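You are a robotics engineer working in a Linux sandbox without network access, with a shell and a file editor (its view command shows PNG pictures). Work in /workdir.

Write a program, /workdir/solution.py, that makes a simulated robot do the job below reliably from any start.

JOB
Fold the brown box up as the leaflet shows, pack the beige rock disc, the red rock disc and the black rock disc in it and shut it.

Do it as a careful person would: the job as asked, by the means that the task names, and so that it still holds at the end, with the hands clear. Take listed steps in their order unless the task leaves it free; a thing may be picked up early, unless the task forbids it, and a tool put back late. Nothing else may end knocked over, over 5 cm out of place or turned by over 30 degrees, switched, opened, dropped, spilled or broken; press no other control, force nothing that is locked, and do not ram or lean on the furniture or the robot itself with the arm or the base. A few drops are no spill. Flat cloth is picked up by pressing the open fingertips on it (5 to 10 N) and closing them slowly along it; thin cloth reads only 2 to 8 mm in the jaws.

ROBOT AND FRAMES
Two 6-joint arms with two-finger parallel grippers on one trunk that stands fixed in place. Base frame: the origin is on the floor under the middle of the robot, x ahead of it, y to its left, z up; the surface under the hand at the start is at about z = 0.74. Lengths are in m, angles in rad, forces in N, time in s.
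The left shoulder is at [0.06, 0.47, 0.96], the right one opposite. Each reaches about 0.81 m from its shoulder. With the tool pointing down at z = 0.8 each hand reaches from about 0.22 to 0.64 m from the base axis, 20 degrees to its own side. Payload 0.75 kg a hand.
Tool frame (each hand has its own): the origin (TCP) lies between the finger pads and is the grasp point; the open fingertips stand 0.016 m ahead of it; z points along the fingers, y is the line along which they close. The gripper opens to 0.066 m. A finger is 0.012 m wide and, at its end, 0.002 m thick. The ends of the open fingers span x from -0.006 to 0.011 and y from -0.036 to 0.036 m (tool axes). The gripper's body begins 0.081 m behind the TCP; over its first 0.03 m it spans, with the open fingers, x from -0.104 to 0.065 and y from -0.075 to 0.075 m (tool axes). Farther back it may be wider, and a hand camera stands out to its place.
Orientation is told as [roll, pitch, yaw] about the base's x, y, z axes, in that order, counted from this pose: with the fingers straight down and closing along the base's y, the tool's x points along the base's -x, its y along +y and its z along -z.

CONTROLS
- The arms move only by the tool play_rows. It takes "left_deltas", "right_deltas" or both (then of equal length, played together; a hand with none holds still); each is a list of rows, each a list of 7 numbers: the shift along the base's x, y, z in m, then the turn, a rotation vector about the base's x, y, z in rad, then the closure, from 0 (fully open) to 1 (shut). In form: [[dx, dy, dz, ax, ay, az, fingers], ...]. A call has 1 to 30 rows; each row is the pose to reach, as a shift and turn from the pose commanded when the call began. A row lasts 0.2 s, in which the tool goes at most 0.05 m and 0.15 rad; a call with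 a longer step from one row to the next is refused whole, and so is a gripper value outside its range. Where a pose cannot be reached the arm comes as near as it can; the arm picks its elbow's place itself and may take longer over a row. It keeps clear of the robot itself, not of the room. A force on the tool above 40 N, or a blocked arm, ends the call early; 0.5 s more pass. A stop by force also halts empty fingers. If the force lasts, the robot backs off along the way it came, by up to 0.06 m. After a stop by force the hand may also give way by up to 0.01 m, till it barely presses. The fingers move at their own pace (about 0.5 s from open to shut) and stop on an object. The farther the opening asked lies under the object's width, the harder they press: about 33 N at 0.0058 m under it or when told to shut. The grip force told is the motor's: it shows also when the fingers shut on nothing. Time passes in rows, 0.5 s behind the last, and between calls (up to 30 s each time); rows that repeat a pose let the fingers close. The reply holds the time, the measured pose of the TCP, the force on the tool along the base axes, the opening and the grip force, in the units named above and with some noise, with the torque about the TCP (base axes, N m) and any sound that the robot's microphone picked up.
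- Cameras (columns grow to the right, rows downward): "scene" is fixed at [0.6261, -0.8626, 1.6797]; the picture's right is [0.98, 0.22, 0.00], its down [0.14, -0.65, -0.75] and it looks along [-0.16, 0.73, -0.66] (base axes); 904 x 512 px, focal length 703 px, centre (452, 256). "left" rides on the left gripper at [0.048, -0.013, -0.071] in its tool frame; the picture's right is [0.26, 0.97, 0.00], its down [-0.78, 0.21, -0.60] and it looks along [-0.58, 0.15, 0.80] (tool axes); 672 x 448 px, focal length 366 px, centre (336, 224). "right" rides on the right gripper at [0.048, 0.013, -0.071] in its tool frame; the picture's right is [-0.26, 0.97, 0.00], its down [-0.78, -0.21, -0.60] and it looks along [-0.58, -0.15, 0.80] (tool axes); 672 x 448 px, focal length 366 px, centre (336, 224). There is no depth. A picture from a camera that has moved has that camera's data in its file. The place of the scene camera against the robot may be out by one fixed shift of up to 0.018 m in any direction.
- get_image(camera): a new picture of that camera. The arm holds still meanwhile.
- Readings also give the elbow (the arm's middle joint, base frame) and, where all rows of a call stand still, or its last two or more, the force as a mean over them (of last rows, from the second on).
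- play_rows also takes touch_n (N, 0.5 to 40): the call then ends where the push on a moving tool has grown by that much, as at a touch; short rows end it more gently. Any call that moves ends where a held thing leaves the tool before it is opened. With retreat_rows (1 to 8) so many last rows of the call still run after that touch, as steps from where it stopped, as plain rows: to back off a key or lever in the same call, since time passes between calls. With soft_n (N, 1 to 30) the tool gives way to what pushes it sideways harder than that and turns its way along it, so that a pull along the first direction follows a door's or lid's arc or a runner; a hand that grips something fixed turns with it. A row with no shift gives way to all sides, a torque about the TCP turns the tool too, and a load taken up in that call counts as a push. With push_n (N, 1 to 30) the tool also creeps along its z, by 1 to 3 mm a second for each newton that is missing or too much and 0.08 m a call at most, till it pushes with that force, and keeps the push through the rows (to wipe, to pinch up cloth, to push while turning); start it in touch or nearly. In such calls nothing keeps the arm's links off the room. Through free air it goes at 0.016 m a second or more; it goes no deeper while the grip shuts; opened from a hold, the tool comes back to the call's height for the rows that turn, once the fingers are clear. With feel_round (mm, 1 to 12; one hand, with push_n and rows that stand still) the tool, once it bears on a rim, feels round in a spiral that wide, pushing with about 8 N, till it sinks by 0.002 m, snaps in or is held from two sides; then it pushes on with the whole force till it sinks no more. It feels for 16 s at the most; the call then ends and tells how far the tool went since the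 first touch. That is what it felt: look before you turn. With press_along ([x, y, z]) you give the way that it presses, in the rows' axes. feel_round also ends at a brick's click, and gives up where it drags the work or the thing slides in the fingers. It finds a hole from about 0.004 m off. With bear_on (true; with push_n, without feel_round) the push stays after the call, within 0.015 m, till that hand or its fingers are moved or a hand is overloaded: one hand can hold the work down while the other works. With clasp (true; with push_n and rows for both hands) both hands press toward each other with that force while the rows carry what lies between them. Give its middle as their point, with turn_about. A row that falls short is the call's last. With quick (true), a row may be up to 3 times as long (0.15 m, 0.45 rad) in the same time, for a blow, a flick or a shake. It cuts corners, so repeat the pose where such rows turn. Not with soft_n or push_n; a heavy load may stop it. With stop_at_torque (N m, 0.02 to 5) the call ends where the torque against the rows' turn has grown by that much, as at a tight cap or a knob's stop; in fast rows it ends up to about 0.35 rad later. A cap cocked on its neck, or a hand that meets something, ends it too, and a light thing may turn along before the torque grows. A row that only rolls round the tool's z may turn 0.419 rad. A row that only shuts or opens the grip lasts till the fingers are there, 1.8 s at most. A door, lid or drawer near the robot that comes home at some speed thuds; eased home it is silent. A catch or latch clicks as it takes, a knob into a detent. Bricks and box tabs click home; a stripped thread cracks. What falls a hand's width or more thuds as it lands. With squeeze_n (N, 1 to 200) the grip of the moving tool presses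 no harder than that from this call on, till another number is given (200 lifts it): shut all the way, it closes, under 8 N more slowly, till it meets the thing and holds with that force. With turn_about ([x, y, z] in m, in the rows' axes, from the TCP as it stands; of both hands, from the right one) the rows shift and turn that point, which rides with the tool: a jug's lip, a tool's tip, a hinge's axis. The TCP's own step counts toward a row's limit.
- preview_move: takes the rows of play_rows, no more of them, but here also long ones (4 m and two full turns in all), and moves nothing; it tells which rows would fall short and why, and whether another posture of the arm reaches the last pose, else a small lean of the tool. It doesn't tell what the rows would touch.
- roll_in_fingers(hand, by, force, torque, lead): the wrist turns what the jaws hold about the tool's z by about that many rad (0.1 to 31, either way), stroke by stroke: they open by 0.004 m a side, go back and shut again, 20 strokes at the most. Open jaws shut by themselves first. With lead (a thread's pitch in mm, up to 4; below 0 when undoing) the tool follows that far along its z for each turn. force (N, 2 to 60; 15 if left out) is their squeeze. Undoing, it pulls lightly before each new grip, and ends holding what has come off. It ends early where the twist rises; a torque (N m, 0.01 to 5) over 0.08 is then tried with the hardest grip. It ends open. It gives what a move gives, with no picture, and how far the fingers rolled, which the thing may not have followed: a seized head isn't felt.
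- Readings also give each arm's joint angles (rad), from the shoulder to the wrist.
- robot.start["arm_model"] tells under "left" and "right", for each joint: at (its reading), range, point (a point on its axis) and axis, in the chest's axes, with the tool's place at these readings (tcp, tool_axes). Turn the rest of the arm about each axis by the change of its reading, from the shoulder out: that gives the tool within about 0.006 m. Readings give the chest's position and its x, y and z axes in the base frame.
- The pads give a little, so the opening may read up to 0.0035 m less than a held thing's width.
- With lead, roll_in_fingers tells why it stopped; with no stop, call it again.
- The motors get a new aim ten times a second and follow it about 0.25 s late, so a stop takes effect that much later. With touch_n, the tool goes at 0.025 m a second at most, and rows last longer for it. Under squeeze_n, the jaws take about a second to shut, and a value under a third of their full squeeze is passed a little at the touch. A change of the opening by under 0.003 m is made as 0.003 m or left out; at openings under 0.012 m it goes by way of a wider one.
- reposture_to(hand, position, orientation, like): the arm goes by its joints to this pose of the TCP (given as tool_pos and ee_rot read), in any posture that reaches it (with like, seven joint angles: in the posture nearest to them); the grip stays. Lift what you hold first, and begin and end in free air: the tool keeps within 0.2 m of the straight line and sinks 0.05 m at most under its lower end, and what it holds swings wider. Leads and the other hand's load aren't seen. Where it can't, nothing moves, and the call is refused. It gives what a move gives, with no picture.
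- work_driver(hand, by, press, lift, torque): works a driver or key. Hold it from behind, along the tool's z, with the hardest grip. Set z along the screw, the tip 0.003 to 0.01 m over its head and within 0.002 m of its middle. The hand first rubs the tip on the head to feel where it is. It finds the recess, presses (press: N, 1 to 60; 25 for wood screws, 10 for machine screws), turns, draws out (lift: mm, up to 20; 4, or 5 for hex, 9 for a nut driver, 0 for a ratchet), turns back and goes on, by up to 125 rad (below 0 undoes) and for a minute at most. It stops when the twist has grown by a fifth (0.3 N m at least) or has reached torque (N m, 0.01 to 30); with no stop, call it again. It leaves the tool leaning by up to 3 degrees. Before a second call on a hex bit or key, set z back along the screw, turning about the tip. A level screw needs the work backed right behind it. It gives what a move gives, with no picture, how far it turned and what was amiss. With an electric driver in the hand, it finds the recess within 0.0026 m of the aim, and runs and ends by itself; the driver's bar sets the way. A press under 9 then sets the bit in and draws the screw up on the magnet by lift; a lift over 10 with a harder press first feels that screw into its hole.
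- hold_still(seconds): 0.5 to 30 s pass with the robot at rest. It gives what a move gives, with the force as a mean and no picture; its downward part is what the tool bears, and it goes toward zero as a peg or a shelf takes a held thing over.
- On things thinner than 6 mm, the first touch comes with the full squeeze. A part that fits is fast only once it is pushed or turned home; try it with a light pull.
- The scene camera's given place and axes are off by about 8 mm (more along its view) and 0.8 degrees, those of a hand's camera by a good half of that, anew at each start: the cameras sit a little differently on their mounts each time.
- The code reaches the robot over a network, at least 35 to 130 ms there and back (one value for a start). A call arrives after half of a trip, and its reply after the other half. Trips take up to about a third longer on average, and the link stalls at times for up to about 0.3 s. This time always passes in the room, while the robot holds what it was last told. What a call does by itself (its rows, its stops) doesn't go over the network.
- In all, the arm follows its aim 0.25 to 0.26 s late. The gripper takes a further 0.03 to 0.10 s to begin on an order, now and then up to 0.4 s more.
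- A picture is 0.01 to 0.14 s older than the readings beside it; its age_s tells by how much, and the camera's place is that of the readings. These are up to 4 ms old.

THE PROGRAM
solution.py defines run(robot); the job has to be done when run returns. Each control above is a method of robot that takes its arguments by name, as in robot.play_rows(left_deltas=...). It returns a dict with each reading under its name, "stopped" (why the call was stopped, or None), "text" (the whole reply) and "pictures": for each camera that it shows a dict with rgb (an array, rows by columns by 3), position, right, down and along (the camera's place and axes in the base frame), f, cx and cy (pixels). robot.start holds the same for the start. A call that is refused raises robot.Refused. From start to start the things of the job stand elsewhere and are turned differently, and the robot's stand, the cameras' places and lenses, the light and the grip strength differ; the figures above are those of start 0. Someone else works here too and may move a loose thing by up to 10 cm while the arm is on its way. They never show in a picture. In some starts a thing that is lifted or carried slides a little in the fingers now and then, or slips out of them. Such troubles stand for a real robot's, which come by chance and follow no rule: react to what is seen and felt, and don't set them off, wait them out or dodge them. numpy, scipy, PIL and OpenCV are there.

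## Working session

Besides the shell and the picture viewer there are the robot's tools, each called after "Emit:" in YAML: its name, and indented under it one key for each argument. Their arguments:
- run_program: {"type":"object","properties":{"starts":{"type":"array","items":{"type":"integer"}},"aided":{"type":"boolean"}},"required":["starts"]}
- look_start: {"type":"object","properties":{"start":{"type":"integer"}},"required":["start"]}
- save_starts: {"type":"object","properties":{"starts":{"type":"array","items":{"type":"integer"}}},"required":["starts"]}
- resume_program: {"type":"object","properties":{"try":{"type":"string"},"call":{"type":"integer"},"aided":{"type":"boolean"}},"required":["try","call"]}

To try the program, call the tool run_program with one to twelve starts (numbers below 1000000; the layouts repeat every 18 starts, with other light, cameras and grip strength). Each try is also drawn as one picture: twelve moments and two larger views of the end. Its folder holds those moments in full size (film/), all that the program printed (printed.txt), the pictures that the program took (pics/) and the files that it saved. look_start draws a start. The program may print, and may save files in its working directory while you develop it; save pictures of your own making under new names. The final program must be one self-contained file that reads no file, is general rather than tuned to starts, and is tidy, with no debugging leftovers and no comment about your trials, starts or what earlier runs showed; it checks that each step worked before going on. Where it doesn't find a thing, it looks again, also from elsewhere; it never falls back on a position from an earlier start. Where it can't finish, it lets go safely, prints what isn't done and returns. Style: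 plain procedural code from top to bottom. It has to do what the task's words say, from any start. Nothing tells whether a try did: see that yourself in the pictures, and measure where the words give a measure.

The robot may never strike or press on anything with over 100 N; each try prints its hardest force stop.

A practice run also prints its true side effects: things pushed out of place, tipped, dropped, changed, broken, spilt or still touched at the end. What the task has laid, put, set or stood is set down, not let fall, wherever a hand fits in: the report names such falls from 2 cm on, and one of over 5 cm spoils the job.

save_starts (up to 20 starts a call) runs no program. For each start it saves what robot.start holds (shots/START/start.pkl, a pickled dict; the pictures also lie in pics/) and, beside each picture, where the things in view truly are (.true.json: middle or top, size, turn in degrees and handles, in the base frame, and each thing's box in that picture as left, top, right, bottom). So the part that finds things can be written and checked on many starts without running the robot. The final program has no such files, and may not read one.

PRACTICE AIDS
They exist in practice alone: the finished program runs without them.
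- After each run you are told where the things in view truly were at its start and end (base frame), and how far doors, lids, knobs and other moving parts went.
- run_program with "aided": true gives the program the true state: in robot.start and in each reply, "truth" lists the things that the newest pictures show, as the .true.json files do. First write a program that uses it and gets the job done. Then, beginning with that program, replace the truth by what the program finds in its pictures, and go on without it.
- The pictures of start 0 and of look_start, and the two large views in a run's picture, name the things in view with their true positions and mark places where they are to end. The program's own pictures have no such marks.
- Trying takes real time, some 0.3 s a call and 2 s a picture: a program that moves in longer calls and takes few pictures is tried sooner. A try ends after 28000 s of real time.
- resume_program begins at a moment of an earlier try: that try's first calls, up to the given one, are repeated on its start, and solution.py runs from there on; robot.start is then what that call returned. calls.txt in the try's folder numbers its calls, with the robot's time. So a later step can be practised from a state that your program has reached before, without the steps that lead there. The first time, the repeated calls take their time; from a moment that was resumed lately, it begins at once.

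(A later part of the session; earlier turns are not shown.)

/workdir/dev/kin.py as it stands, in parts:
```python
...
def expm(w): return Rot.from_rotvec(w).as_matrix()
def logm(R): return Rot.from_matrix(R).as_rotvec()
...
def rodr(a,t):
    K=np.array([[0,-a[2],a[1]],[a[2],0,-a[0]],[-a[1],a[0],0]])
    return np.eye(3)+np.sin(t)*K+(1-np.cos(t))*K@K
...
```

Emit:
run_program:
  starts: [17,3,0]
  aided: true

```text
start 17: the program ran to its end; ended at 195 s after 149 calls; force stops 0; side effects: none; picture: runs/004_start17/film.png
truly, at the start (base frame, m): brown box middle [0.323, 0.096, 0.741], turned -53.0 degrees; rock disc middle [0.495, -0.156, 0.753], turned -60.0 degrees; brown box inside top [0.325, 0.097, 0.743], turned -53.0 degrees; rock disc middle [0.552, -0.099, 0.753], turned -45.0 degrees; rock disc middle [0.608, -0.043, 0.753], turned -30.0 degrees; brown box back wall middle [0.39, 0.147, 0.741], turned to -0.0 degrees (shut 90.0, open 0.0); brown box front wall middle [0.257, 0.046, 0.741], turned to -0.0 degrees (shut 90.0, open 0.0); brown box right side middle [0.395, 0.002, 0.741], turned to 0.0 degrees (shut 90.0, open 0.0); brown box wall top middle [0.237, 0.031, 0.741], turned to -0.0 degrees (shut 90.0, open 0.0); brown box right front ear middle [0.327, -0.049, 0.741], turned to -0.0 degrees (shut 90.0, open 0.0); brown box right back ear middle [0.461, 0.053, 0.741], turned to 0.0 degrees (shut 90.0, open 0.0); brown box left side middle [0.252, 0.19, 0.741], turned to 0.0 degrees (shut 90.0, open 0.0); brown box inner wall middle [0.218, 0.016, 0.741], turned to 0.0 degrees (shut 90.0, open 0.0); brown box lid middle [0.452, 0.194, 0.741], turned to -0.0 degrees (shut 90.0, open 0.0); brown box left back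 ear middle [0.318, 0.24, 0.741], turned to 0.0 degrees (shut 90.0, open 0.0); brown box left front ear middle [0.184, 0.138, 0.741], turned to -0.0 degrees (shut 90.0, open 0.0)
truly, at the end (base frame, m): brown box middle [0.323, 0.096, 0.741], turned -53.0 degrees; rock disc middle [0.495, -0.156, 0.753], turned -60.0 degrees; brown box inside top [0.325, 0.097, 0.743], turned -53.0 degrees; rock disc middle [0.552, -0.099, 0.753], turned -45.0 degrees; rock disc middle [0.608, -0.043, 0.753], turned -30.0 degrees; brown box left lid wing middle [0.389, 0.281, 0.741], turned to 0.0 degrees (shut 90.0, open 0.0); brown box left back ear middle [0.318, 0.24, 0.741], turned to 0.0 degrees (shut 90.0, open 0.0); brown box left side middle [0.252, 0.19, 0.741], turned to 0.0 degrees (shut 90.0, open 0.0); brown box lid middle [0.452, 0.194, 0.741], turned to -0.0 degrees (shut 90.0, open 0.0); brown box lid flap middle [0.51, 0.239, 0.741], turned to 0.0 degrees (shut 90.0, open 0.0); brown box back wall middle [0.39, 0.147, 0.741], turned to -0.0 degrees (shut 90.0, open 0.0)
truly, parts that move: brown box back wall turns from 90 (shut) to 0 (open) degrees: -0 at the start, -0 to -0 on the way, -0 at the end; brown box front wall turns from 90 (shut) to 0 (open) degrees: -0 at the start, -0 to -0 on the way, -0 at the end; brown box right side turns from 90 (shut) to 0 (open) degrees: 0 at the start, 0 to 0 on the way, 0 at the end; brown box wall top turns from 90 (shut) to 0 (open) degrees: -0 at the start, -0 to -0 on the way, -0 at the end; brown box right front ear turns from 90 (shut) to 0 (open) degrees: -0 at the start, -0 to -0 on the way, -0 at the end; brown box right back ear turns from 90 (shut) to 0 (open) degrees: 0 at the start, 0 to 0 on the way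, 0 at the end; brown box left side turns from 90 (shut) to 0 (open) degrees: 0 at the start, 0 to 0 on the way, 0 at the end; brown box inner wall turns from 90 (shut) to 0 (open) degrees: 0 at the start, 0 to 0 on the way, 0 at the end

start 3: the program ran to its end; ended at 189 s after 149 calls; force stops 0; side effects: none; picture: runs/004_start3/film.png
truly, at the start (base frame, m): brown box middle [0.357, 0.063, 0.741], turned -37.0 degrees; rock disc middle [0.443, -0.185, 0.753], turned -135.0 degrees; brown box inside top [0.358, 0.064, 0.743], turned -37.0 degrees; rock disc middle [0.512, -0.225, 0.753], turned -120.0 degrees; rock disc middle [0.582, -0.265, 0.753], turned -105.0 degrees; brown box front wall middle [0.307, -0.004, 0.741], turned to -0.0 degrees (shut 90.0, open 0.0); brown box left side middle [0.263, 0.134, 0.741], turned to 0.0 degrees (shut 90.0, open 0.0); brown box wall top middle [0.292, -0.024, 0.741], turned to -0.0 degrees (shut 90.0, open 0.0); brown box inner wall middle [0.277, -0.043, 0.741], turned to 0.0 degrees (shut 90.0, open 0.0); disc tray middle [0.512, -0.225, 0.744], turned -120.0 degrees; brown box back wall middle [0.407, 0.129, 0.741], turned to -0.0 degrees (shut 90.0, open 0.0); brown box left back ear middle [0.313, 0.2, 0.741], turned to 0.0 degrees (shut 90.0, open 0.0); brown box right side middle [0.451, -0.008, 0.741], turned to 0.0 degrees (shut 90.0, open 0.0); brown box right front ear middle [0.4, -0.076, 0.741], turned to -0.0 degrees (shut 90.0, open 0.0); brown box lid middle [0.454, 0.192, 0.741], turned to -0.0 degrees (shut 90.0, open 0.0); brown box left lid wing middle [0.37, 0.259, 0.741], turned to 0.0 degrees (shut 90.0, open 0.0)
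truly, at the end (base frame, m): brown box middle [0.357, 0.063, 0.741], turned -37.0 degrees; rock disc middle [0.443, -0.185, 0.753], turned -135.0 degrees; brown box inside top [0.358, 0.064, 0.743], turned -37.0 degrees; rock disc middle [0.512, -0.225, 0.753], turned -120.0 degrees; rock disc middle [0.582, -0.265, 0.753], turned -105.0 degrees; brown box left lid wing middle [0.37, 0.259, 0.741], turned to 0.0 degrees (shut 90.0, open 0.0); brown box left back ear middle [0.313, 0.2, 0.741], turned to 0.0 degrees (shut 90.0, open 0.0); brown box lid flap middle [0.498, 0.25, 0.741], turned to 0.0 degrees (shut 90.0, open 0.0); disc tray middle [0.512, -0.225, 0.744], turned -120.0 degrees; disc box leaflet middle [0.651, 0.398, 0.873], turned -46.0 degrees; brown box lid middle [0.454, 0.192, 0.741], turned to -0.0 degrees (shut 90.0, open 0.0); brown box left side middle [0.263, 0.134, 0.741], turned to 0.0 degrees (shut 90.0, open 0.0); brown box back wall middle [0.407, 0.129, 0.741], turned to -0.0 degrees (shut 90.0, open 0.0)
truly, parts that move: brown box front wall turns from 90 (shut) to 0 (open) degrees: -0 at the start, -0 to -0 on the way, -0 at the end; brown box left side turns from 90 (shut) to 0 (open) degrees: 0 at the start, 0 to 0 on the way, 0 at the end; brown box wall top turns from 90 (shut) to 0 (open) degrees: -0 at the start, -0 to -0 on the way, -0 at the end; brown box inner wall turns from 90 (shut) to 0 (open) degrees: 0 at the start, 0 to 0 on the way, 0 at the end; brown box back wall turns from 90 (shut) to 0 (open) degrees: -0 at the start, -0 to -0 on the way, -0 at the end; brown box left back ear turns from 90 (shut) to 0 (open) degrees: 0 at the start, 0 to 0 on the way, 0 at the end; brown box right side turns from 90 (shut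) to 0 (open) degrees: 0 at the start, 0 to 0 on the way, 0 at the end; brown box right front ear turns from 90 (shut) to 0 (open) degrees: -0 at the start, -0 to -0 on the way, -0 at the end

start 0: the program ran to its end; ended at 176 s after 149 calls; force stops 0; side effects: none; picture: runs/004_start0/film.png
truly, at the start (base frame, m): brown box middle [0.317, 0.175, 0.741], turned -45.0 degrees; rock disc middle [0.455, -0.065, 0.753], turned -164.0 degrees; brown box inside top [0.319, 0.176, 0.743], turned -45.0 degrees; rock disc middle [0.496, -0.134, 0.753], turned -149.0 degrees; rock disc middle [0.537, -0.202, 0.753], turned -134.0 degrees; brown box right front ear middle [0.341, 0.031, 0.741], turned to -0.0 degrees (shut 90.0, open 0.0); disc tray middle [0.496, -0.134, 0.744], turned -149.0 degrees; brown box right side middle [0.402, 0.092, 0.741], turned to 0.0 degrees (shut 90.0, open 0.0); brown box inner wall middle [0.224, 0.08, 0.741], turned to 0.0 degrees (shut 90.0, open 0.0); brown box wall top middle [0.241, 0.098, 0.741], turned to -0.0 degrees (shut 90.0, open 0.0); brown box front wall middle [0.259, 0.115, 0.741], turned to -0.0 degrees (shut 90.0, open 0.0); brown box back wall middle [0.376, 0.234, 0.741], turned to -0.0 degrees (shut 90.0, open 0.0); brown box left side middle [0.233, 0.258, 0.741], turned to 0.0 degrees (shut 90.0, open 0.0); brown box right back ear middle [0.459, 0.15, 0.741], turned to 0.0 degrees (shut 90.0, open 0.0); brown box left front ear middle [0.174, 0.197, 0.741], turned to -0.0 degrees (shut 90.0, open 0.0); brown box left back ear middle [0.292, 0.316, 0.741], turned to 0.0 degrees (shut 90.0, open 0.0)
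truly, at the end (base frame, m): brown box middle [0.317, 0.175, 0.741], turned -45.0 degrees; rock disc middle [0.455, -0.065, 0.753], turned -164.0 degrees; brown box inside top [0.319, 0.176, 0.743], turned -45.0 degrees; rock disc middle [0.496, -0.134, 0.753], turned -149.0 degrees; rock disc middle [0.537, -0.202, 0.753], turned -134.0 degrees; brown box left lid wing middle [0.356, 0.367, 0.741], turned to 0.0 degrees (shut 90.0, open 0.0); brown box left back ear middle [0.292, 0.316, 0.741], turned to 0.0 degrees (shut 90.0, open 0.0); brown box lid middle [0.431, 0.289, 0.741], turned to -0.0 degrees (shut 90.0, open 0.0); brown box lid flap middle [0.483, 0.342, 0.741], turned to 0.0 degrees (shut 90.0, open 0.0); brown box left side middle [0.233, 0.258, 0.741], turned to 0.0 degrees (shut 90.0, open 0.0); brown box back wall middle [0.376, 0.234, 0.741], turned to -0.0 degrees (shut 90.0, open 0.0); brown box left front ear middle [0.174, 0.197, 0.741], turned to -0.0 degrees (shut 90.0, open 0.0); brown box right lid wing middle [0.509, 0.215, 0.741], turned to 0.0 degrees (shut 90.0, open 0.0); brown box right back ear middle [0.459, 0.15, 0.741], turned to 0.0 degrees (shut 90.0, open 0.0); disc box leaflet middle [0.697, 0.435, 0.873], turned -51.0 degrees
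truly, parts that move: brown box right front ear turns from 90 (shut) to 0 (open) degrees: -0 at the start, -0 to -0 on the way, -0 at the end; brown box right side turns from 90 (shut) to 0 (open) degrees: 0 at the start, 0 to 0 on the way, 0 at the end; brown box inner wall turns from 90 (shut) to 0 (open) degrees: 0 at the start, 0 to 0 on the way, 0 at the end; brown box wall top turns from 90 (shut) to 0 (open) degrees: -0 at the start, -0 to -0 on the way, -0 at the end; brown box front wall turns from 90 (shut) to 0 (open) degrees: -0 at the start, -0 to -0 on the way, -0 at the end; brown box back wall turns from 90 (shut) to 0 (open) degrees: -0 at the start, -0 to -0 on the way, -0 at the end; brown box left side turns from 90 (shut) to 0 (open) degrees: 0 at the start, 0 to 0 on the way, 0 at the end; brown box right back ear turns from 90 (shut) to 0 (open) degrees: 0 at the start, 0 to 0 on the way, 0 at the end
```

```bash
cd /workdir; cat > dev/boxm.py <<'EOF'
import cv2
from scipy import ndimage
from kin import *
HALF=0.0013
def mir(half): return half+[(-x,y) for x,y in half[::-1]]
def panels():
    P={}
    P['base']=(None,None,None,mir([(96.5,-61.5),(96.5,61.5)]))
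    P['front']=('base',(0,-61.5),(-1,0),mir([(97.8,-104.7),(97.8,-64),(96.5,-61.5)]))
    P['top']=('front',(0,-104.7),(-1,0),mir([(94.5,-111.4),(94.5,-104.7)]))
    P['inner']=('top',(0,-111.4),(-1,0),mir([(36.5,-153),(37.5,-155.6),(69,-155.6),(70,-153),(94,-153),(94,-111.4)]))
    P['back']=('base',(0,61.5),(1,0),mir([(96.5,61.5),(96.5,104.7)]))
    P['lid']=('back',(0,104.7),(1,0),mir([(92,104.7),(92,218)]))
    P['flap']=('lid',(0,218),(1,0),mir([(86,218),(76,252.5)]))
    for n,s in (('right',1),('left',-1)):
        f=lambda pts:[(s*x,y) for x,y in pts][::s]
        P[n]=('base',(s*96.5,0),(0,-s),f([(96.5,-58.3),(139.8,-58.3),(139.8,58.3),(96.5,58.3)]))
        P[n+' front ear']=(n,(0,-58.3),(-1,0),f([(99.3,-113.5),(128,-113.5),(138.2,-94),(138.2,-58.3),(99.3,-58.3)]))
        P[n+' back ear']=(n,(0,58.3),(1,0),f([(99.3,58.3),(138.2,58.3),(138.2,89),(128,108.5),(99.3,108.5)]))
        P[n+' wing']=('lid',(s*92,0),(0,-s),f([(92,110.5),(99,112),(106,117),(113,124.5),(120,135),(126.5,148),(126.5,198),(92,212)]))
    return {k:(v[0],None if v[1] is None else np.r_[v[1],0]/1000,None if v[1] is None else np.r_[v[2],0.],np.array(v[3],float)/1000) for k,v in P.items()}
PAN=panels()
SLOTS=[np.array([(s*x,y) for x,y in [(35,-57.5),(35,-52.5),(71.5,-52.5),(71.5,-57.5)]][::s])/1000 for s in (1,-1)]
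def frames(pose,ang):
    R=rodr([0,0,1],pose[2]); F={'base':(R,np.array([pose[0],pose[1],0.74+HALF]))}
    for k,(par,pt,ax,_) in PAN.items():
        if par:
            Q=rodr(ax,ang.get(k,0)); R,t=F[par]; F[k]=(R@Q,t+R@(pt-Q@pt))
    return F
def samples(step=0.004):
    S={}
    for k,v in PAN.items():
        out=[]
        for poly in [v[3]]+(SLOTS if k=='base' else []):
            for i,(a,b) in enumerate(zip(poly,np.roll(poly,-1,0))):
                L=np.linalg.norm(b-a); n=int(L/step)
                if L<0.006: continue
                d=(b-a)/L
                for u in (np.arange(n)+.5)/n: out.append(np.r_[a+(b-a)*u,0,d[1],-d[0],0,d,0,i if poly is v[3] else 100+i,u])
        S[k]=np.array(out)
    return S
SAM=samples()
def camof(pic): return np.array(pic['position'],float),Rot.from_matrix(np.array([pic['right'],pic['down'],pic['along']]).T).as_matrix()
def proj(pic,cam,P):
    Q=(P-cam[0])@cam[1]; z=np.maximum(Q[...,2:],0.01)
    return Q[...,:2]/z*pic['f']+[pic['cx']-.5,pic['cy']-.5]
def lift(poly,z): return np.c_[poly,np.full(len(poly),z)]
def mask(pic,cam,F):
    M=np.zeros(pic['rgb'].shape[:2],np.uint8)
    pix=lambda k,p,z:np.round(np.clip(proj(pic,cam,lift(p,z)@F[k][0].T+F[k][1]),-4000,4000)*8).astype(np.int32)
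    for k,v in PAN.items():
        a,b=pix(k,v[3],HALF),pix(k,v[3],-HALF)
        for p in (a,b): cv2.fillPoly(M,[p],1,shift=3)
        if k=='base':
            for s in SLOTS: cv2.fillPoly(M,[pix(k,s,0)],0,shift=3)
    return M
def feat(pic):
    if 'hue' not in pic:
        I=cv2.GaussianBlur(pic['rgb'].astype('f4'),(0,0),0.7)
        pic['hue']=np.log((I[...,0]+6)/(I[...,1]+6)); pic['val']=I.mean(2)
    return pic['hue'],pic['val']
def samp(I,uv): return cv2.remap(I,uv[...,0].astype('f4'),uv[...,1].astype('f4'),cv2.INTER_LINEAR,borderMode=cv2.BORDER_REPLICATE)
def outline(pic,cam,F):
    M=mask(pic,cam,F).astype('f4'); out=[]
    for ki,(k,S) in enumerate(SAM.items()):
        R,t=F[k]; c=(cam[0]-t)@R; v=c-S[:,:3]
        P=S[:,:3].copy(); P[:,2]=HALF*np.sign(v[:,2])*np.where((v*S[:,3:6]).sum(1)>0,-1,1)
        W=P@R.T+t; uv=proj(pic,cam,W)
        d=proj(pic,cam,W+1e-3*S[:,6:9]@R.T)-uv; n=np.c_[d[:,1],-d[:,0]]*-np.sign(c[2]); n/=np.linalg.norm(n,axis=1)[:,None]+1e-9
        out.append(np.c_[np.full(len(P),ki),P,uv,n,((W-cam[0])@cam[1][:,2]),S[:,9:]])
    O=np.vstack(out); H,W=M.shape; uv,n=O[:,4:6],O[:,6:8]
    m=samp(M,uv[:,None]+n[:,None]*np.array([-2,2.2,3.5])[:,None])
    return O[(uv[:,0]>4)&(uv[:,0]<W-5)&(uv[:,1]>4)&(uv[:,1]<H-5)&(O[:,8]>0.03)&(m[:,0]>.5)&(m[:,1]<.5)&(m[:,2]<.5)]
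def measure(pic,O,rng):
    hue,val=feat(pic); s=np.arange(-rng-3,rng+3.1,0.5)
    uv=O[:,None,4:6]+O[:,None,6:8]*s[:,None]
    h=samp(hue,uv); v=samp(val,uv)
    g=h[:,:-6]-h[:,6:]; g[:,:3]=0; g[:,-3:]=0
    lo=np.minimum(v[:,:-6],v[:,6:]); g=g*(lo>45)*(h[:,6:]<pic.get('green',0.0))
    i=np.argmax(g*(1-0.3*np.abs(s[3:-3])/(rng+3)),1); r=np.arange(len(O))
    idx=np.clip(i[:,None]+np.arange(-2,9),0,len(s)-1); w=h[r[:,None],idx]
    hi,lw=w[:,0],w[:,-1]; fr=np.clip((w-lw[:,None])/np.maximum(hi-lw,1e-3)[:,None],0,1)
    off=s[idx[:,0]]+0.5*(fr.sum(1)-0.5)
    return off,(g[r,i]>0.15)&(hi-lw>0.15)
NAMES=list(PAN)
def world(O,F):
    Rs=np.array([F[k][0] for k in NAMES]); ts=np.array([F[k][1] for k in NAMES]); i=O[:,0].astype(int)
    return np.einsum('nij,nj->ni',Rs[i],O[:,1:4])+ts[i]
def coarse(pic,cam,F,R=45):
    hue,val=feat(pic); O=outline(pic,cam,F); card=np.where(val>45,np.tanh(hue*8),0).astype('f4')
    best=None; sh=np.array([(a,b) for a in range(-R,R+1,3) for b in range(-R,R+1,3)])
    a=samp(card,(O[:,4:6]-4*O[:,6:8])[None]+sh[:,None]); b=samp(card,(O[:,4:6]+4*O[:,6:8])[None]+sh[:,None])
    d=sh[np.argmax((a-b).sum(1))]/pic['f']
    return cam[0],cam[1]@expm([d[1],-d[0],0])
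def pnp(pic,cam,F,rngs=(12,8,5,3,2,2)):
    for rng in rngs:
        O=outline(pic,cam,F); off,ok=measure(pic,O,rng); O,off=O[ok],off[ok]
        if len(O)<20: return cam,O,off,None
        W=world(O,F); tg=(O[:,4:6]*O[:,6:8]).sum(1)+off
        res=lambda c:(proj(pic,c,W)*O[:,6:8]).sum(1)-tg
        mv=lambda c,x:(c[0]+x[:3],expm(x[3:])@c[1])
        for it in range(4):
            r=res(cam); J=np.array([(res(mv(cam,e*1e-5))-r)/1e-5 for e in np.eye(6)]).T
            w=1/(1+(r/(0.3*rng))**2); H=J.T@(J*w[:,None])
            cam=mv(cam,-np.linalg.solve(H+np.diag([1e4]*3+[1e3]*3)*rng,J.T@(w*r)))
    return cam,O,res(cam),H
def draw(pic,cam,F,O=None,r=None,sc=1):
    im=cv2.resize(pic['rgb'],None,fx=sc,fy=sc,interpolation=cv2.INTER_CUBIC)
    for k,v in PAN.items():
        cv2.polylines(im,[np.round((np.clip(proj(pic,cam,lift(v[3],HALF)@F[k][0].T+F[k][1]),-3000,3000)+.5)*sc*8-4).astype(np.int32)],True,(0,0,255),1,cv2.LINE_AA,3)
    if O is not None:
        for o,x in zip(O,r): cv2.circle(im,tuple(np.round((o[4:6]+.5)*sc).astype(int)),1,(255,0,0) if abs(x)>1 else (255,255,0),-1)
    return im
EOF
cat > dev/t2.py <<'EOF'
import pickle,sys; sys.path.insert(0,'dev')
from boxm import *
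from collections import defaultdict
np.set_printoptions(precision=4,suppress=True,linewidth=200)
E=defaultdict(list); OUT={}
for s in (17,3,0):
    L=pickle.load(open(f'runs/004_start{s}/log.pkl','rb'))
    b=[t for t in L[0][1]['truth'] if t['name']=='brown box'][0]
    F=frames([*b['centre'][:2],np.radians(b['yaw'])],{}); ims=[]; OUT[s]=[]
    for c,r,rd,cmd in L:
        pic=r['pictures'][c]; cam0=camof(pic)
        cam=coarse(pic,cam0,F); cam,O,res,H=pnp(pic,cam,F)
        if H is None: print('fail'); continue
        sd=np.sqrt(np.diag(np.linalg.inv(H)))*0.5
        if s==17: print(c,len(O),np.median(abs(res)).round(2),(cam[0]-cam0[0])*1e3,np.degrees(logm(cam[1]@cam0[1].T)),sd[:3].max().round(4))
        if len(ims)<13: ims.append(draw(pic,cam,F,O,res))
        if np.median(abs(res))<0.6:
            OUT[s].append((c,cam,H,{k:v for k,v in rd.items() if k!='pictures'},cmd,cam0))
            if c!='scene':
              for o,x in zip(O,res):
                if abs(x)<3: E[(NAMES[int(o[0])],int(o[9]))].append((-x*o[8]/pic['f']*1e3,o[10]))
    if s==17: cv2.imwrite('v/a.png',np.vstack([np.hstack(ims[1+3*i:4+3*i]) for i in range(3)])[...,::-1])
for k,v in sorted(E.items()):
    v=np.array(v); P=PAN[k[0]][3]*1e3
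    print(k,len(v),(P[k[1]],P[(k[1]+1)%len(P)]) if k[1]<100 else '',np.median(v[:,0]).round(2),np.polyval(np.polyfit(v[:,1],v[:,0],1),[0,1]).round(2) if np.ptp(v[:,1])>0 else '')
pickle.dump(OUT,open('dev/pnp.pkl','wb'))
EOF
time python3 dev/t2.py
```

```text
scene 298 0.12 [ -8.9471  -2.1732 -26.5783] [ 0.8827 -0.0274  0.3106] 0.0014
left 114 0.21 [-4.6437  4.5288  1.2315] [1.5331 0.1561 0.1199] 0.0007
left 153 0.2 [ 2.3812  2.1129 -1.1861] [ 0.9519 -0.7884  1.2904] 0.0003
left 154 0.19 [-0.9417  3.5079 -0.1771] [ 2.1023 -0.4815  0.6397] 0.0007
left 234 0.16 [ 4.2375  2.7063 -1.682 ] [0.8088 0.6767 0.7536] 0.0003
left 193 0.14 [-2.1644  3.5318 -0.3873] [ 1.3561 -0.8768  1.6081] 0.0005
left 213 0.14 [-2.9087  0.2645 -2.8207] [2.1687 0.9568 0.463 ] 0.0005
left 162 0.12 [ 0.4719 -0.2719 -1.1909] [0.6187 1.4313 0.2575] 0.0004
left 124 0.16 [ 4.6096 -0.0821  1.9407] [ 0.3505 -1.667   1.0827] 0.0012
left 184 0.23 [2.6506 2.5583 0.8072] [ 1.0931 -1.1446  1.2962] 0.0004
left 148 0.14 [ 2.2017  0.4521 -1.4476] [0.3814 0.7868 0.8327] 0.0002
left 82 0.19 [-0.5224  2.4828 -0.9242] [ 2.2346 -0.3171  0.1596] 0.0007
left 153 0.17 [-1.4267  1.427  -2.1026] [ 1.4693 -0.758   1.583 ] 0.0003
left 233 0.15 [ 0.9808  2.1059 -2.4673] [1.2564 1.0957 0.2993] 0.0003
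left 221 0.14 [-2.5241  1.4219 -2.1239] [2.3621 0.621  0.4805] 0.0007
left 155 0.11 [ 0.5395  2.9897 -0.7065] [ 1.837  -0.2902  1.064 ] 0.0005
left 161 0.2 [-4.0687  1.5348 -1.2922] [1.9293 0.459  0.3486] 0.0004
left 205 0.25 [ 4.2806  2.165  -1.2126] [1.3904 0.0481 0.952 ] 0.0005
left 167 0.18 [-1.4305 -1.7297 -1.487 ] [ 0.6024  1.6489 -0.2167] 0.0004
left 210 0.3 [4.3621 3.6418 0.1964] [ 1.3147 -0.3481  1.2073] 0.0006
left 151 0.15 [-3.2944  2.617   0.8373] [ 1.9336 -0.8449  0.8866] 0.0003
left 222 0.2 [ 1.8425  3.1501 -0.8588] [1.8097 0.2068 0.7968] 0.0004
left 197 0.21 [ 2.8894  2.6134 -0.8501] [ 1.3159 -0.6359  1.3914] 0.0005
left 148 0.13 [-0.8732  2.7379 -1.5864] [ 1.4923 -0.0275  1.0043] 0.0005
left 116 0.19 [-0.9797  4.3725 -0.7228] [1.7317 0.5415 0.1732] 0.0005
left 139 0.2 [ 2.7859  1.1934 -0.448 ] [ 2.5945 -0.3829  0.4977] 0.0003
left 195 0.4 [ 3.9421  1.1974 -0.42  ] [ 1.8455 -0.6047  0.9281] 0.0005
left 166 0.14 [ 3.396   0.9286 -1.074 ] [0.7552 0.4544 0.8798] 0.0002
left 173 0.2 [ 1.9291  3.1271 -0.6031] [ 1.4968 -0.2616  1.1303] 0.0007
left 186 0.18 [ 0.8743  3.1991 -0.044 ] [ 1.649  -0.7068  1.2099] 0.0006
left 132 0.18 [ 0.5138 -0.9938 -3.2724] [1.2222 0.9    1.1518] 0.0003
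left 122 0.18 [ 1.3599 -1.8965 -2.0945] [1.2395 1.2196 1.4226] 0.0003
left 114 0.17 [ 1.9731 -1.8295 -1.5451] [1.1497 1.3486 1.4917] 0.0003
left 111 0.2 [ 1.3546 -1.8686 -1.8665] [1.2668 1.2712 1.3759] 0.0003
left 101 0.23 [ 1.3652 -2.4734 -1.8293] [1.4267 1.2031 1.4898] 0.0004
right 198 0.21 [-0.4364 -8.9149  5.8907] [ 1.8967  4.8563 -5.4571] 0.0003
right 210 0.16 [-1.475  -5.861   7.7723] [ 1.956   5.2756 -5.6057] 0.0003
right 150 0.16 [ 1.9878 -4.1093 10.8733] [ 2.1633  5.6955 -5.8455] 0.0003
right 187 0.24 [ 1.5501 -9.1511  3.1017] [ 2.0815  4.8077 -4.2933] 0.0003
right 222 0.11 [-0.6634 -7.8017  8.8723] [ 2.512   4.7698 -5.086 ] 0.0004
right 76 0.1 [-20.0183   6.9974 -20.2532] [ 4.0604  2.5402 -7.6002] 0.0097
right 201 0.12 [  0.5909 -11.9893   6.9251] [ 2.6341  4.3913 -3.7259] 0.0004
right 184 0.11 [-1.0277 -7.3197  7.7945] [ 2.3638  5.0261 -6.0834] 0.0003
right 64 1.04 [-26.0754  21.1866  28.2043] [-4.3809 -2.5082 -0.5652] 0.0024
right 217 0.21 [  1.1207 -11.4265   0.5179] [ 2.4316  4.4333 -4.8677] 0.0003
right 129 0.25 [-0.0107 -6.6807  7.4077] [ 2.2498  5.3616 -4.9745] 0.0005
right 199 0.22 [ 4.7523 -4.003  14.3086] [ 1.9166  5.8462 -5.5171] 0.0002
right 38 0.73 [-8.3081 22.7236  6.2501] [-2.4336  1.7285  0.2915] 0.0072
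right 182 0.24 [-1.1236 -9.6736  2.8889] [ 2.1864  4.9746 -5.9395] 0.0003
right 119 0.17 [-10.2846   2.5131   7.6859] [ 2.1587  3.8751 -6.4312] 0.0033
right 159 0.09 [ 1.3194 -7.7744 11.2176] [ 1.8127  5.0753 -4.5271] 0.0004
right 169 0.19 [ 3.6276 -3.0868 10.5676] [ 2.1988  5.9518 -6.6302] 0.0003
right 172 0.19 [ -1.5246 -10.1033   2.2034] [ 2.505   4.9712 -5.8722] 0.0004
right 221 0.14 [ 2.6005 -4.7318 12.3206] [ 1.8629  5.188  -5.6256] 0.0003
right 224 0.32 [ 8.8413 -3.2668 16.2136] [ 2.3934  6.1496 -5.4156] 0.0004
right 48 1.02 [ 3.2929 10.0795  9.4125] [-1.1137  2.3612  3.4316] 0.0344
right 59 1.0 [-6.7463 16.1275 41.6026] [-4.9805  1.206   3.1564] 0.0087
right 55 0.54 [5.4286 5.9171 1.7042] [ 1.2765  4.9842 -3.2254] 0.0036
right 192 0.2 [ -0.302  -10.0826   3.2341] [ 2.2272  4.5582 -5.2018] 0.0003
right 222 0.12 [-1.0896 -6.7509  8.3761] [ 2.4023  4.8936 -5.5908] 0.0005
right 229 0.13 [ 0.7158 -4.8401 10.3593] [ 2.2785  5.0698 -5.8719] 0.0004
right 217 0.31 [ 6.3681 -5.339  15.7188] [ 2.368   5.8114 -4.4609] 0.0003
right 50 0.87 [-24.1212  16.7521  -2.9842] [-3.0499 -1.7081  2.0286] 0.0108
right 182 0.22 [  0.5176 -11.5205   1.73  ] [ 2.4855  4.8219 -5.4573] 0.0003
right 118 0.16 [ 6.6786 -6.1778  8.5417] [ 2.993   5.9338 -5.9478] 0.0005
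right 111 0.13 [ 6.9614 -6.411   8.5894] [ 3.0717  5.9401 -5.9181] 0.0005
right 73 0.23 [-13.5032  -7.249    5.7371] [ 1.3735  2.8801 -5.2582] 0.001
right 44 0.12 [-22.7139 -21.6776   2.8799] [ 3.4952  1.7749 -3.5477] 0.0028
right 52 0.11 [ -4.8426 -20.2255   6.7929] [ 4.513   5.4721 -5.2813] 0.0039
('back', 0) 162 (array([96.5, 61.5]), array([ 96.5, 104.7])) 0.18 [0.19 0.2 ]
('back', 1) 193 (array([ 96.5, 104.7]), array([-96.5, 104.7])) 0.68 [0.74 0.74]
('back', 2) 201 (array([-96.5, 104.7]), array([-96.5,  61.5])) 0.07 [0.09 0.03]
('base', 0) 6 (array([ 96.5, -61.5]), array([96.5, 61.5])) 0.78 [0.86 0.73]
('base', 2) 7 (array([-96.5,  61.5]), array([-96.5, -61.5])) 0.51 
('base', 101) 1765  0.3 [0.35 0.33]
('base', 103) 1693  0.28 [0.3  0.29]
('flap', 0) 949 (array([ 86., 218.]), array([ 76. , 252.5])) 0.2 [ 0.85 -0.41]
('flap', 1) 5030 (array([ 76. , 252.5]), array([-76. , 252.5])) -0.03 [-0.04 -0.02]
('flap', 2) 1172 (array([-76. , 252.5]), array([-86., 218.])) 0.17 [-0.3   0.69]
('front', 5) 35 (array([ -97.8, -104.7]), array([  97.8, -104.7])) 0.66 [0.6  0.82]
('inner', 1) 102 (array([  37.5, -155.6]), array([  69. , -155.6])) 0.13 [0.2  0.08]
('inner', 3) 53 (array([  70., -153.]), array([  94., -153.])) -0.38 [-0.17 -0.84]
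('inner', 4) 167 (array([  94., -153.]), array([  94. , -111.4])) -0.31 [-1.72  0.42]
('inner', 6) 117 (array([ -94. , -111.4]), array([ -94., -153.])) -0.15 [ 0.45 -1.84]
('inner', 7) 14 (array([ -94., -153.]), array([ -70., -153.])) -0.37 [-1.07 -0.04]
('inner', 9) 100 (array([ -69. , -155.6]), array([ -37.5, -155.6])) 0.13 [0.16 0.11]
('inner', 11) 312 (array([ -36.5, -153. ]), array([  36.5, -153. ])) -0.08 [-0.14 -0.03]
('left', 0) 30 (array([-96.5,  58.3]), array([-139.8,   58.3])) 0.28 
('left', 1) 2441 (array([-139.8,   58.3]), array([-139.8,  -58.3])) 0.0 [-0.07  0.07]
('left', 2) 1 (array([-139.8,  -58.3]), array([-96.5, -58.3])) 1.24 
('left back ear', 0) 960 (array([-99.3, 108.5]), array([-128. ,  108.5])) 0.19 [0.26 0.25]
('left back ear', 1) 669 (array([-128. ,  108.5]), array([-138.2,   89. ])) -0.13 [-0.11 -0.29]
('left back ear', 2) 835 (array([-138.2,   89. ]), array([-138.2,   58.3])) -0.23 [-0.25 -0.31]
('left back ear', 4) 241 (array([-99.3,  58.3]), array([-99.3, 108.5])) 0.04 [ 0.09 -0.03]
('left front ear', 1) 341 (array([-138.2,  -58.3]), array([-138.2,  -94. ])) -0.08 [-0.19  0.01]
('left front ear', 2) 62 (array([-138.2,  -94. ]), array([-128. , -113.5])) 0.09 [-0.03  0.15]
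('left front ear', 3) 71 (array([-128. , -113.5]), array([ -99.3, -113.5])) 0.66 [0.45 0.71]
('left front ear', 4) 7 (array([ -99.3, -113.5]), array([-99.3, -58.3])) -0.5 [-0.24 -1.91]
('left wing', 0) 1326 (array([-92., 212.]), array([-126.5,  198. ])) -0.2 [-0.34 -0.11]
('left wing', 1) 1622 (array([-126.5,  198. ]), array([-126.5,  148. ])) 0.37 [0.28 0.45]
('left wing', 2) 415 (array([-126.5,  148. ]), array([-120.,  135.])) -0.02 [-0.02 -0.03]
('left wing', 3) 418 (array([-120.,  135.]), array([-113. ,  124.5])) 0.0 [-0.06  0.06]
('left wing', 4) 291 (array([-113. ,  124.5]), array([-106.,  117.])) 0.05 [0.02 0.12]
('left wing', 5) 185 (array([-106.,  117.]), array([-99., 112.])) -0.1 [ 0.06 -0.34]
('left wing', 6) 74 (array([-99., 112.]), array([-92. , 110.5])) -0.33 
('lid', 0) 284 (array([ 92. , 104.7]), array([ 92., 218.])) 0.72 [1.02 0.53]
('lid', 1) 423 (array([ 92., 218.]), array([-92., 218.])) -0.02 [0.18 0.22]
('lid', 2) 358 (array([-92., 218.]), array([-92. , 104.7])) 0.5 [0.42 0.72]
('right', 0) 10 (array([ 96.5, -58.3]), array([139.8, -58.3])) 0.89 [0.94 0.27]
('right', 1) 2720 (array([139.8, -58.3]), array([139.8,  58.3])) 0.01 [ 0.05 -0.05]
('right', 2) 15 (array([139.8,  58.3]), array([96.5, 58.3])) 0.47 [0.22 0.71]
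('right back ear', 1) 852 (array([138.2,  58.3]), array([138.2,  89. ])) -0.27 [-0.32 -0.26]
('right back ear', 2) 673 (array([138.2,  89. ]), array([128. , 108.5])) -0.17 [-0.33 -0.11]
('right back ear', 3) 935 (array([128. , 108.5]), array([ 99.3, 108.5])) 0.23 [0.2  0.35]
('right back ear', 4) 262 (array([ 99.3, 108.5]), array([99.3, 58.3])) -0.1 [-0.18 -0.13]
('right front ear', 0) 171 (array([  99.3, -113.5]), array([ 128. , -113.5])) 0.43 [0.47 0.35]
('right front ear', 1) 114 (array([ 128. , -113.5]), array([138.2, -94. ])) 0.06 [ 0.27 -0.09]
('right front ear', 2) 403 (array([138.2, -94. ]), array([138.2, -58.3])) -0.09 [ 0.   -0.19]
('right front ear', 4) 66 (array([ 99.3, -58.3]), array([  99.3, -113.5])) -0.87 [-0.58 -0.93]
('right wing', 0) 91 (array([ 92. , 110.5]), array([ 99., 112.])) -0.34 
('right wing', 1) 186 (array([ 99., 112.]), array([106., 117.])) -0.03 [-0.16  0.06]
('right wing', 2) 303 (array([106., 117.]), array([113. , 124.5])) 0.04 [ 0.17 -0.08]
('right wing', 3) 427 (array([113. , 124.5]), array([120., 135.])) -0.06 [-0.05 -0.14]
('right wing', 4) 405 (array([120., 135.]), array([126.5, 148. ])) -0.06 [-0.11 -0.05]
('right wing', 5) 1554 (array([126.5, 148. ]), array([126.5, 198. ])) 0.41 [0.49 0.33]
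('right wing', 6) 1104 (array([126.5, 198. ]), array([ 92., 212.])) -0.23 [-0.11 -0.43]
('top', 0) 25 (array([  94.5, -111.4]), array([  94.5, -104.7])) 0.03 
('top', 2) 6 (array([ -94.5, -104.7]), array([ -94.5, -111.4])) 0.01 
real	0m8.324s
user	0m8.221s
sys	0m0.500s
```

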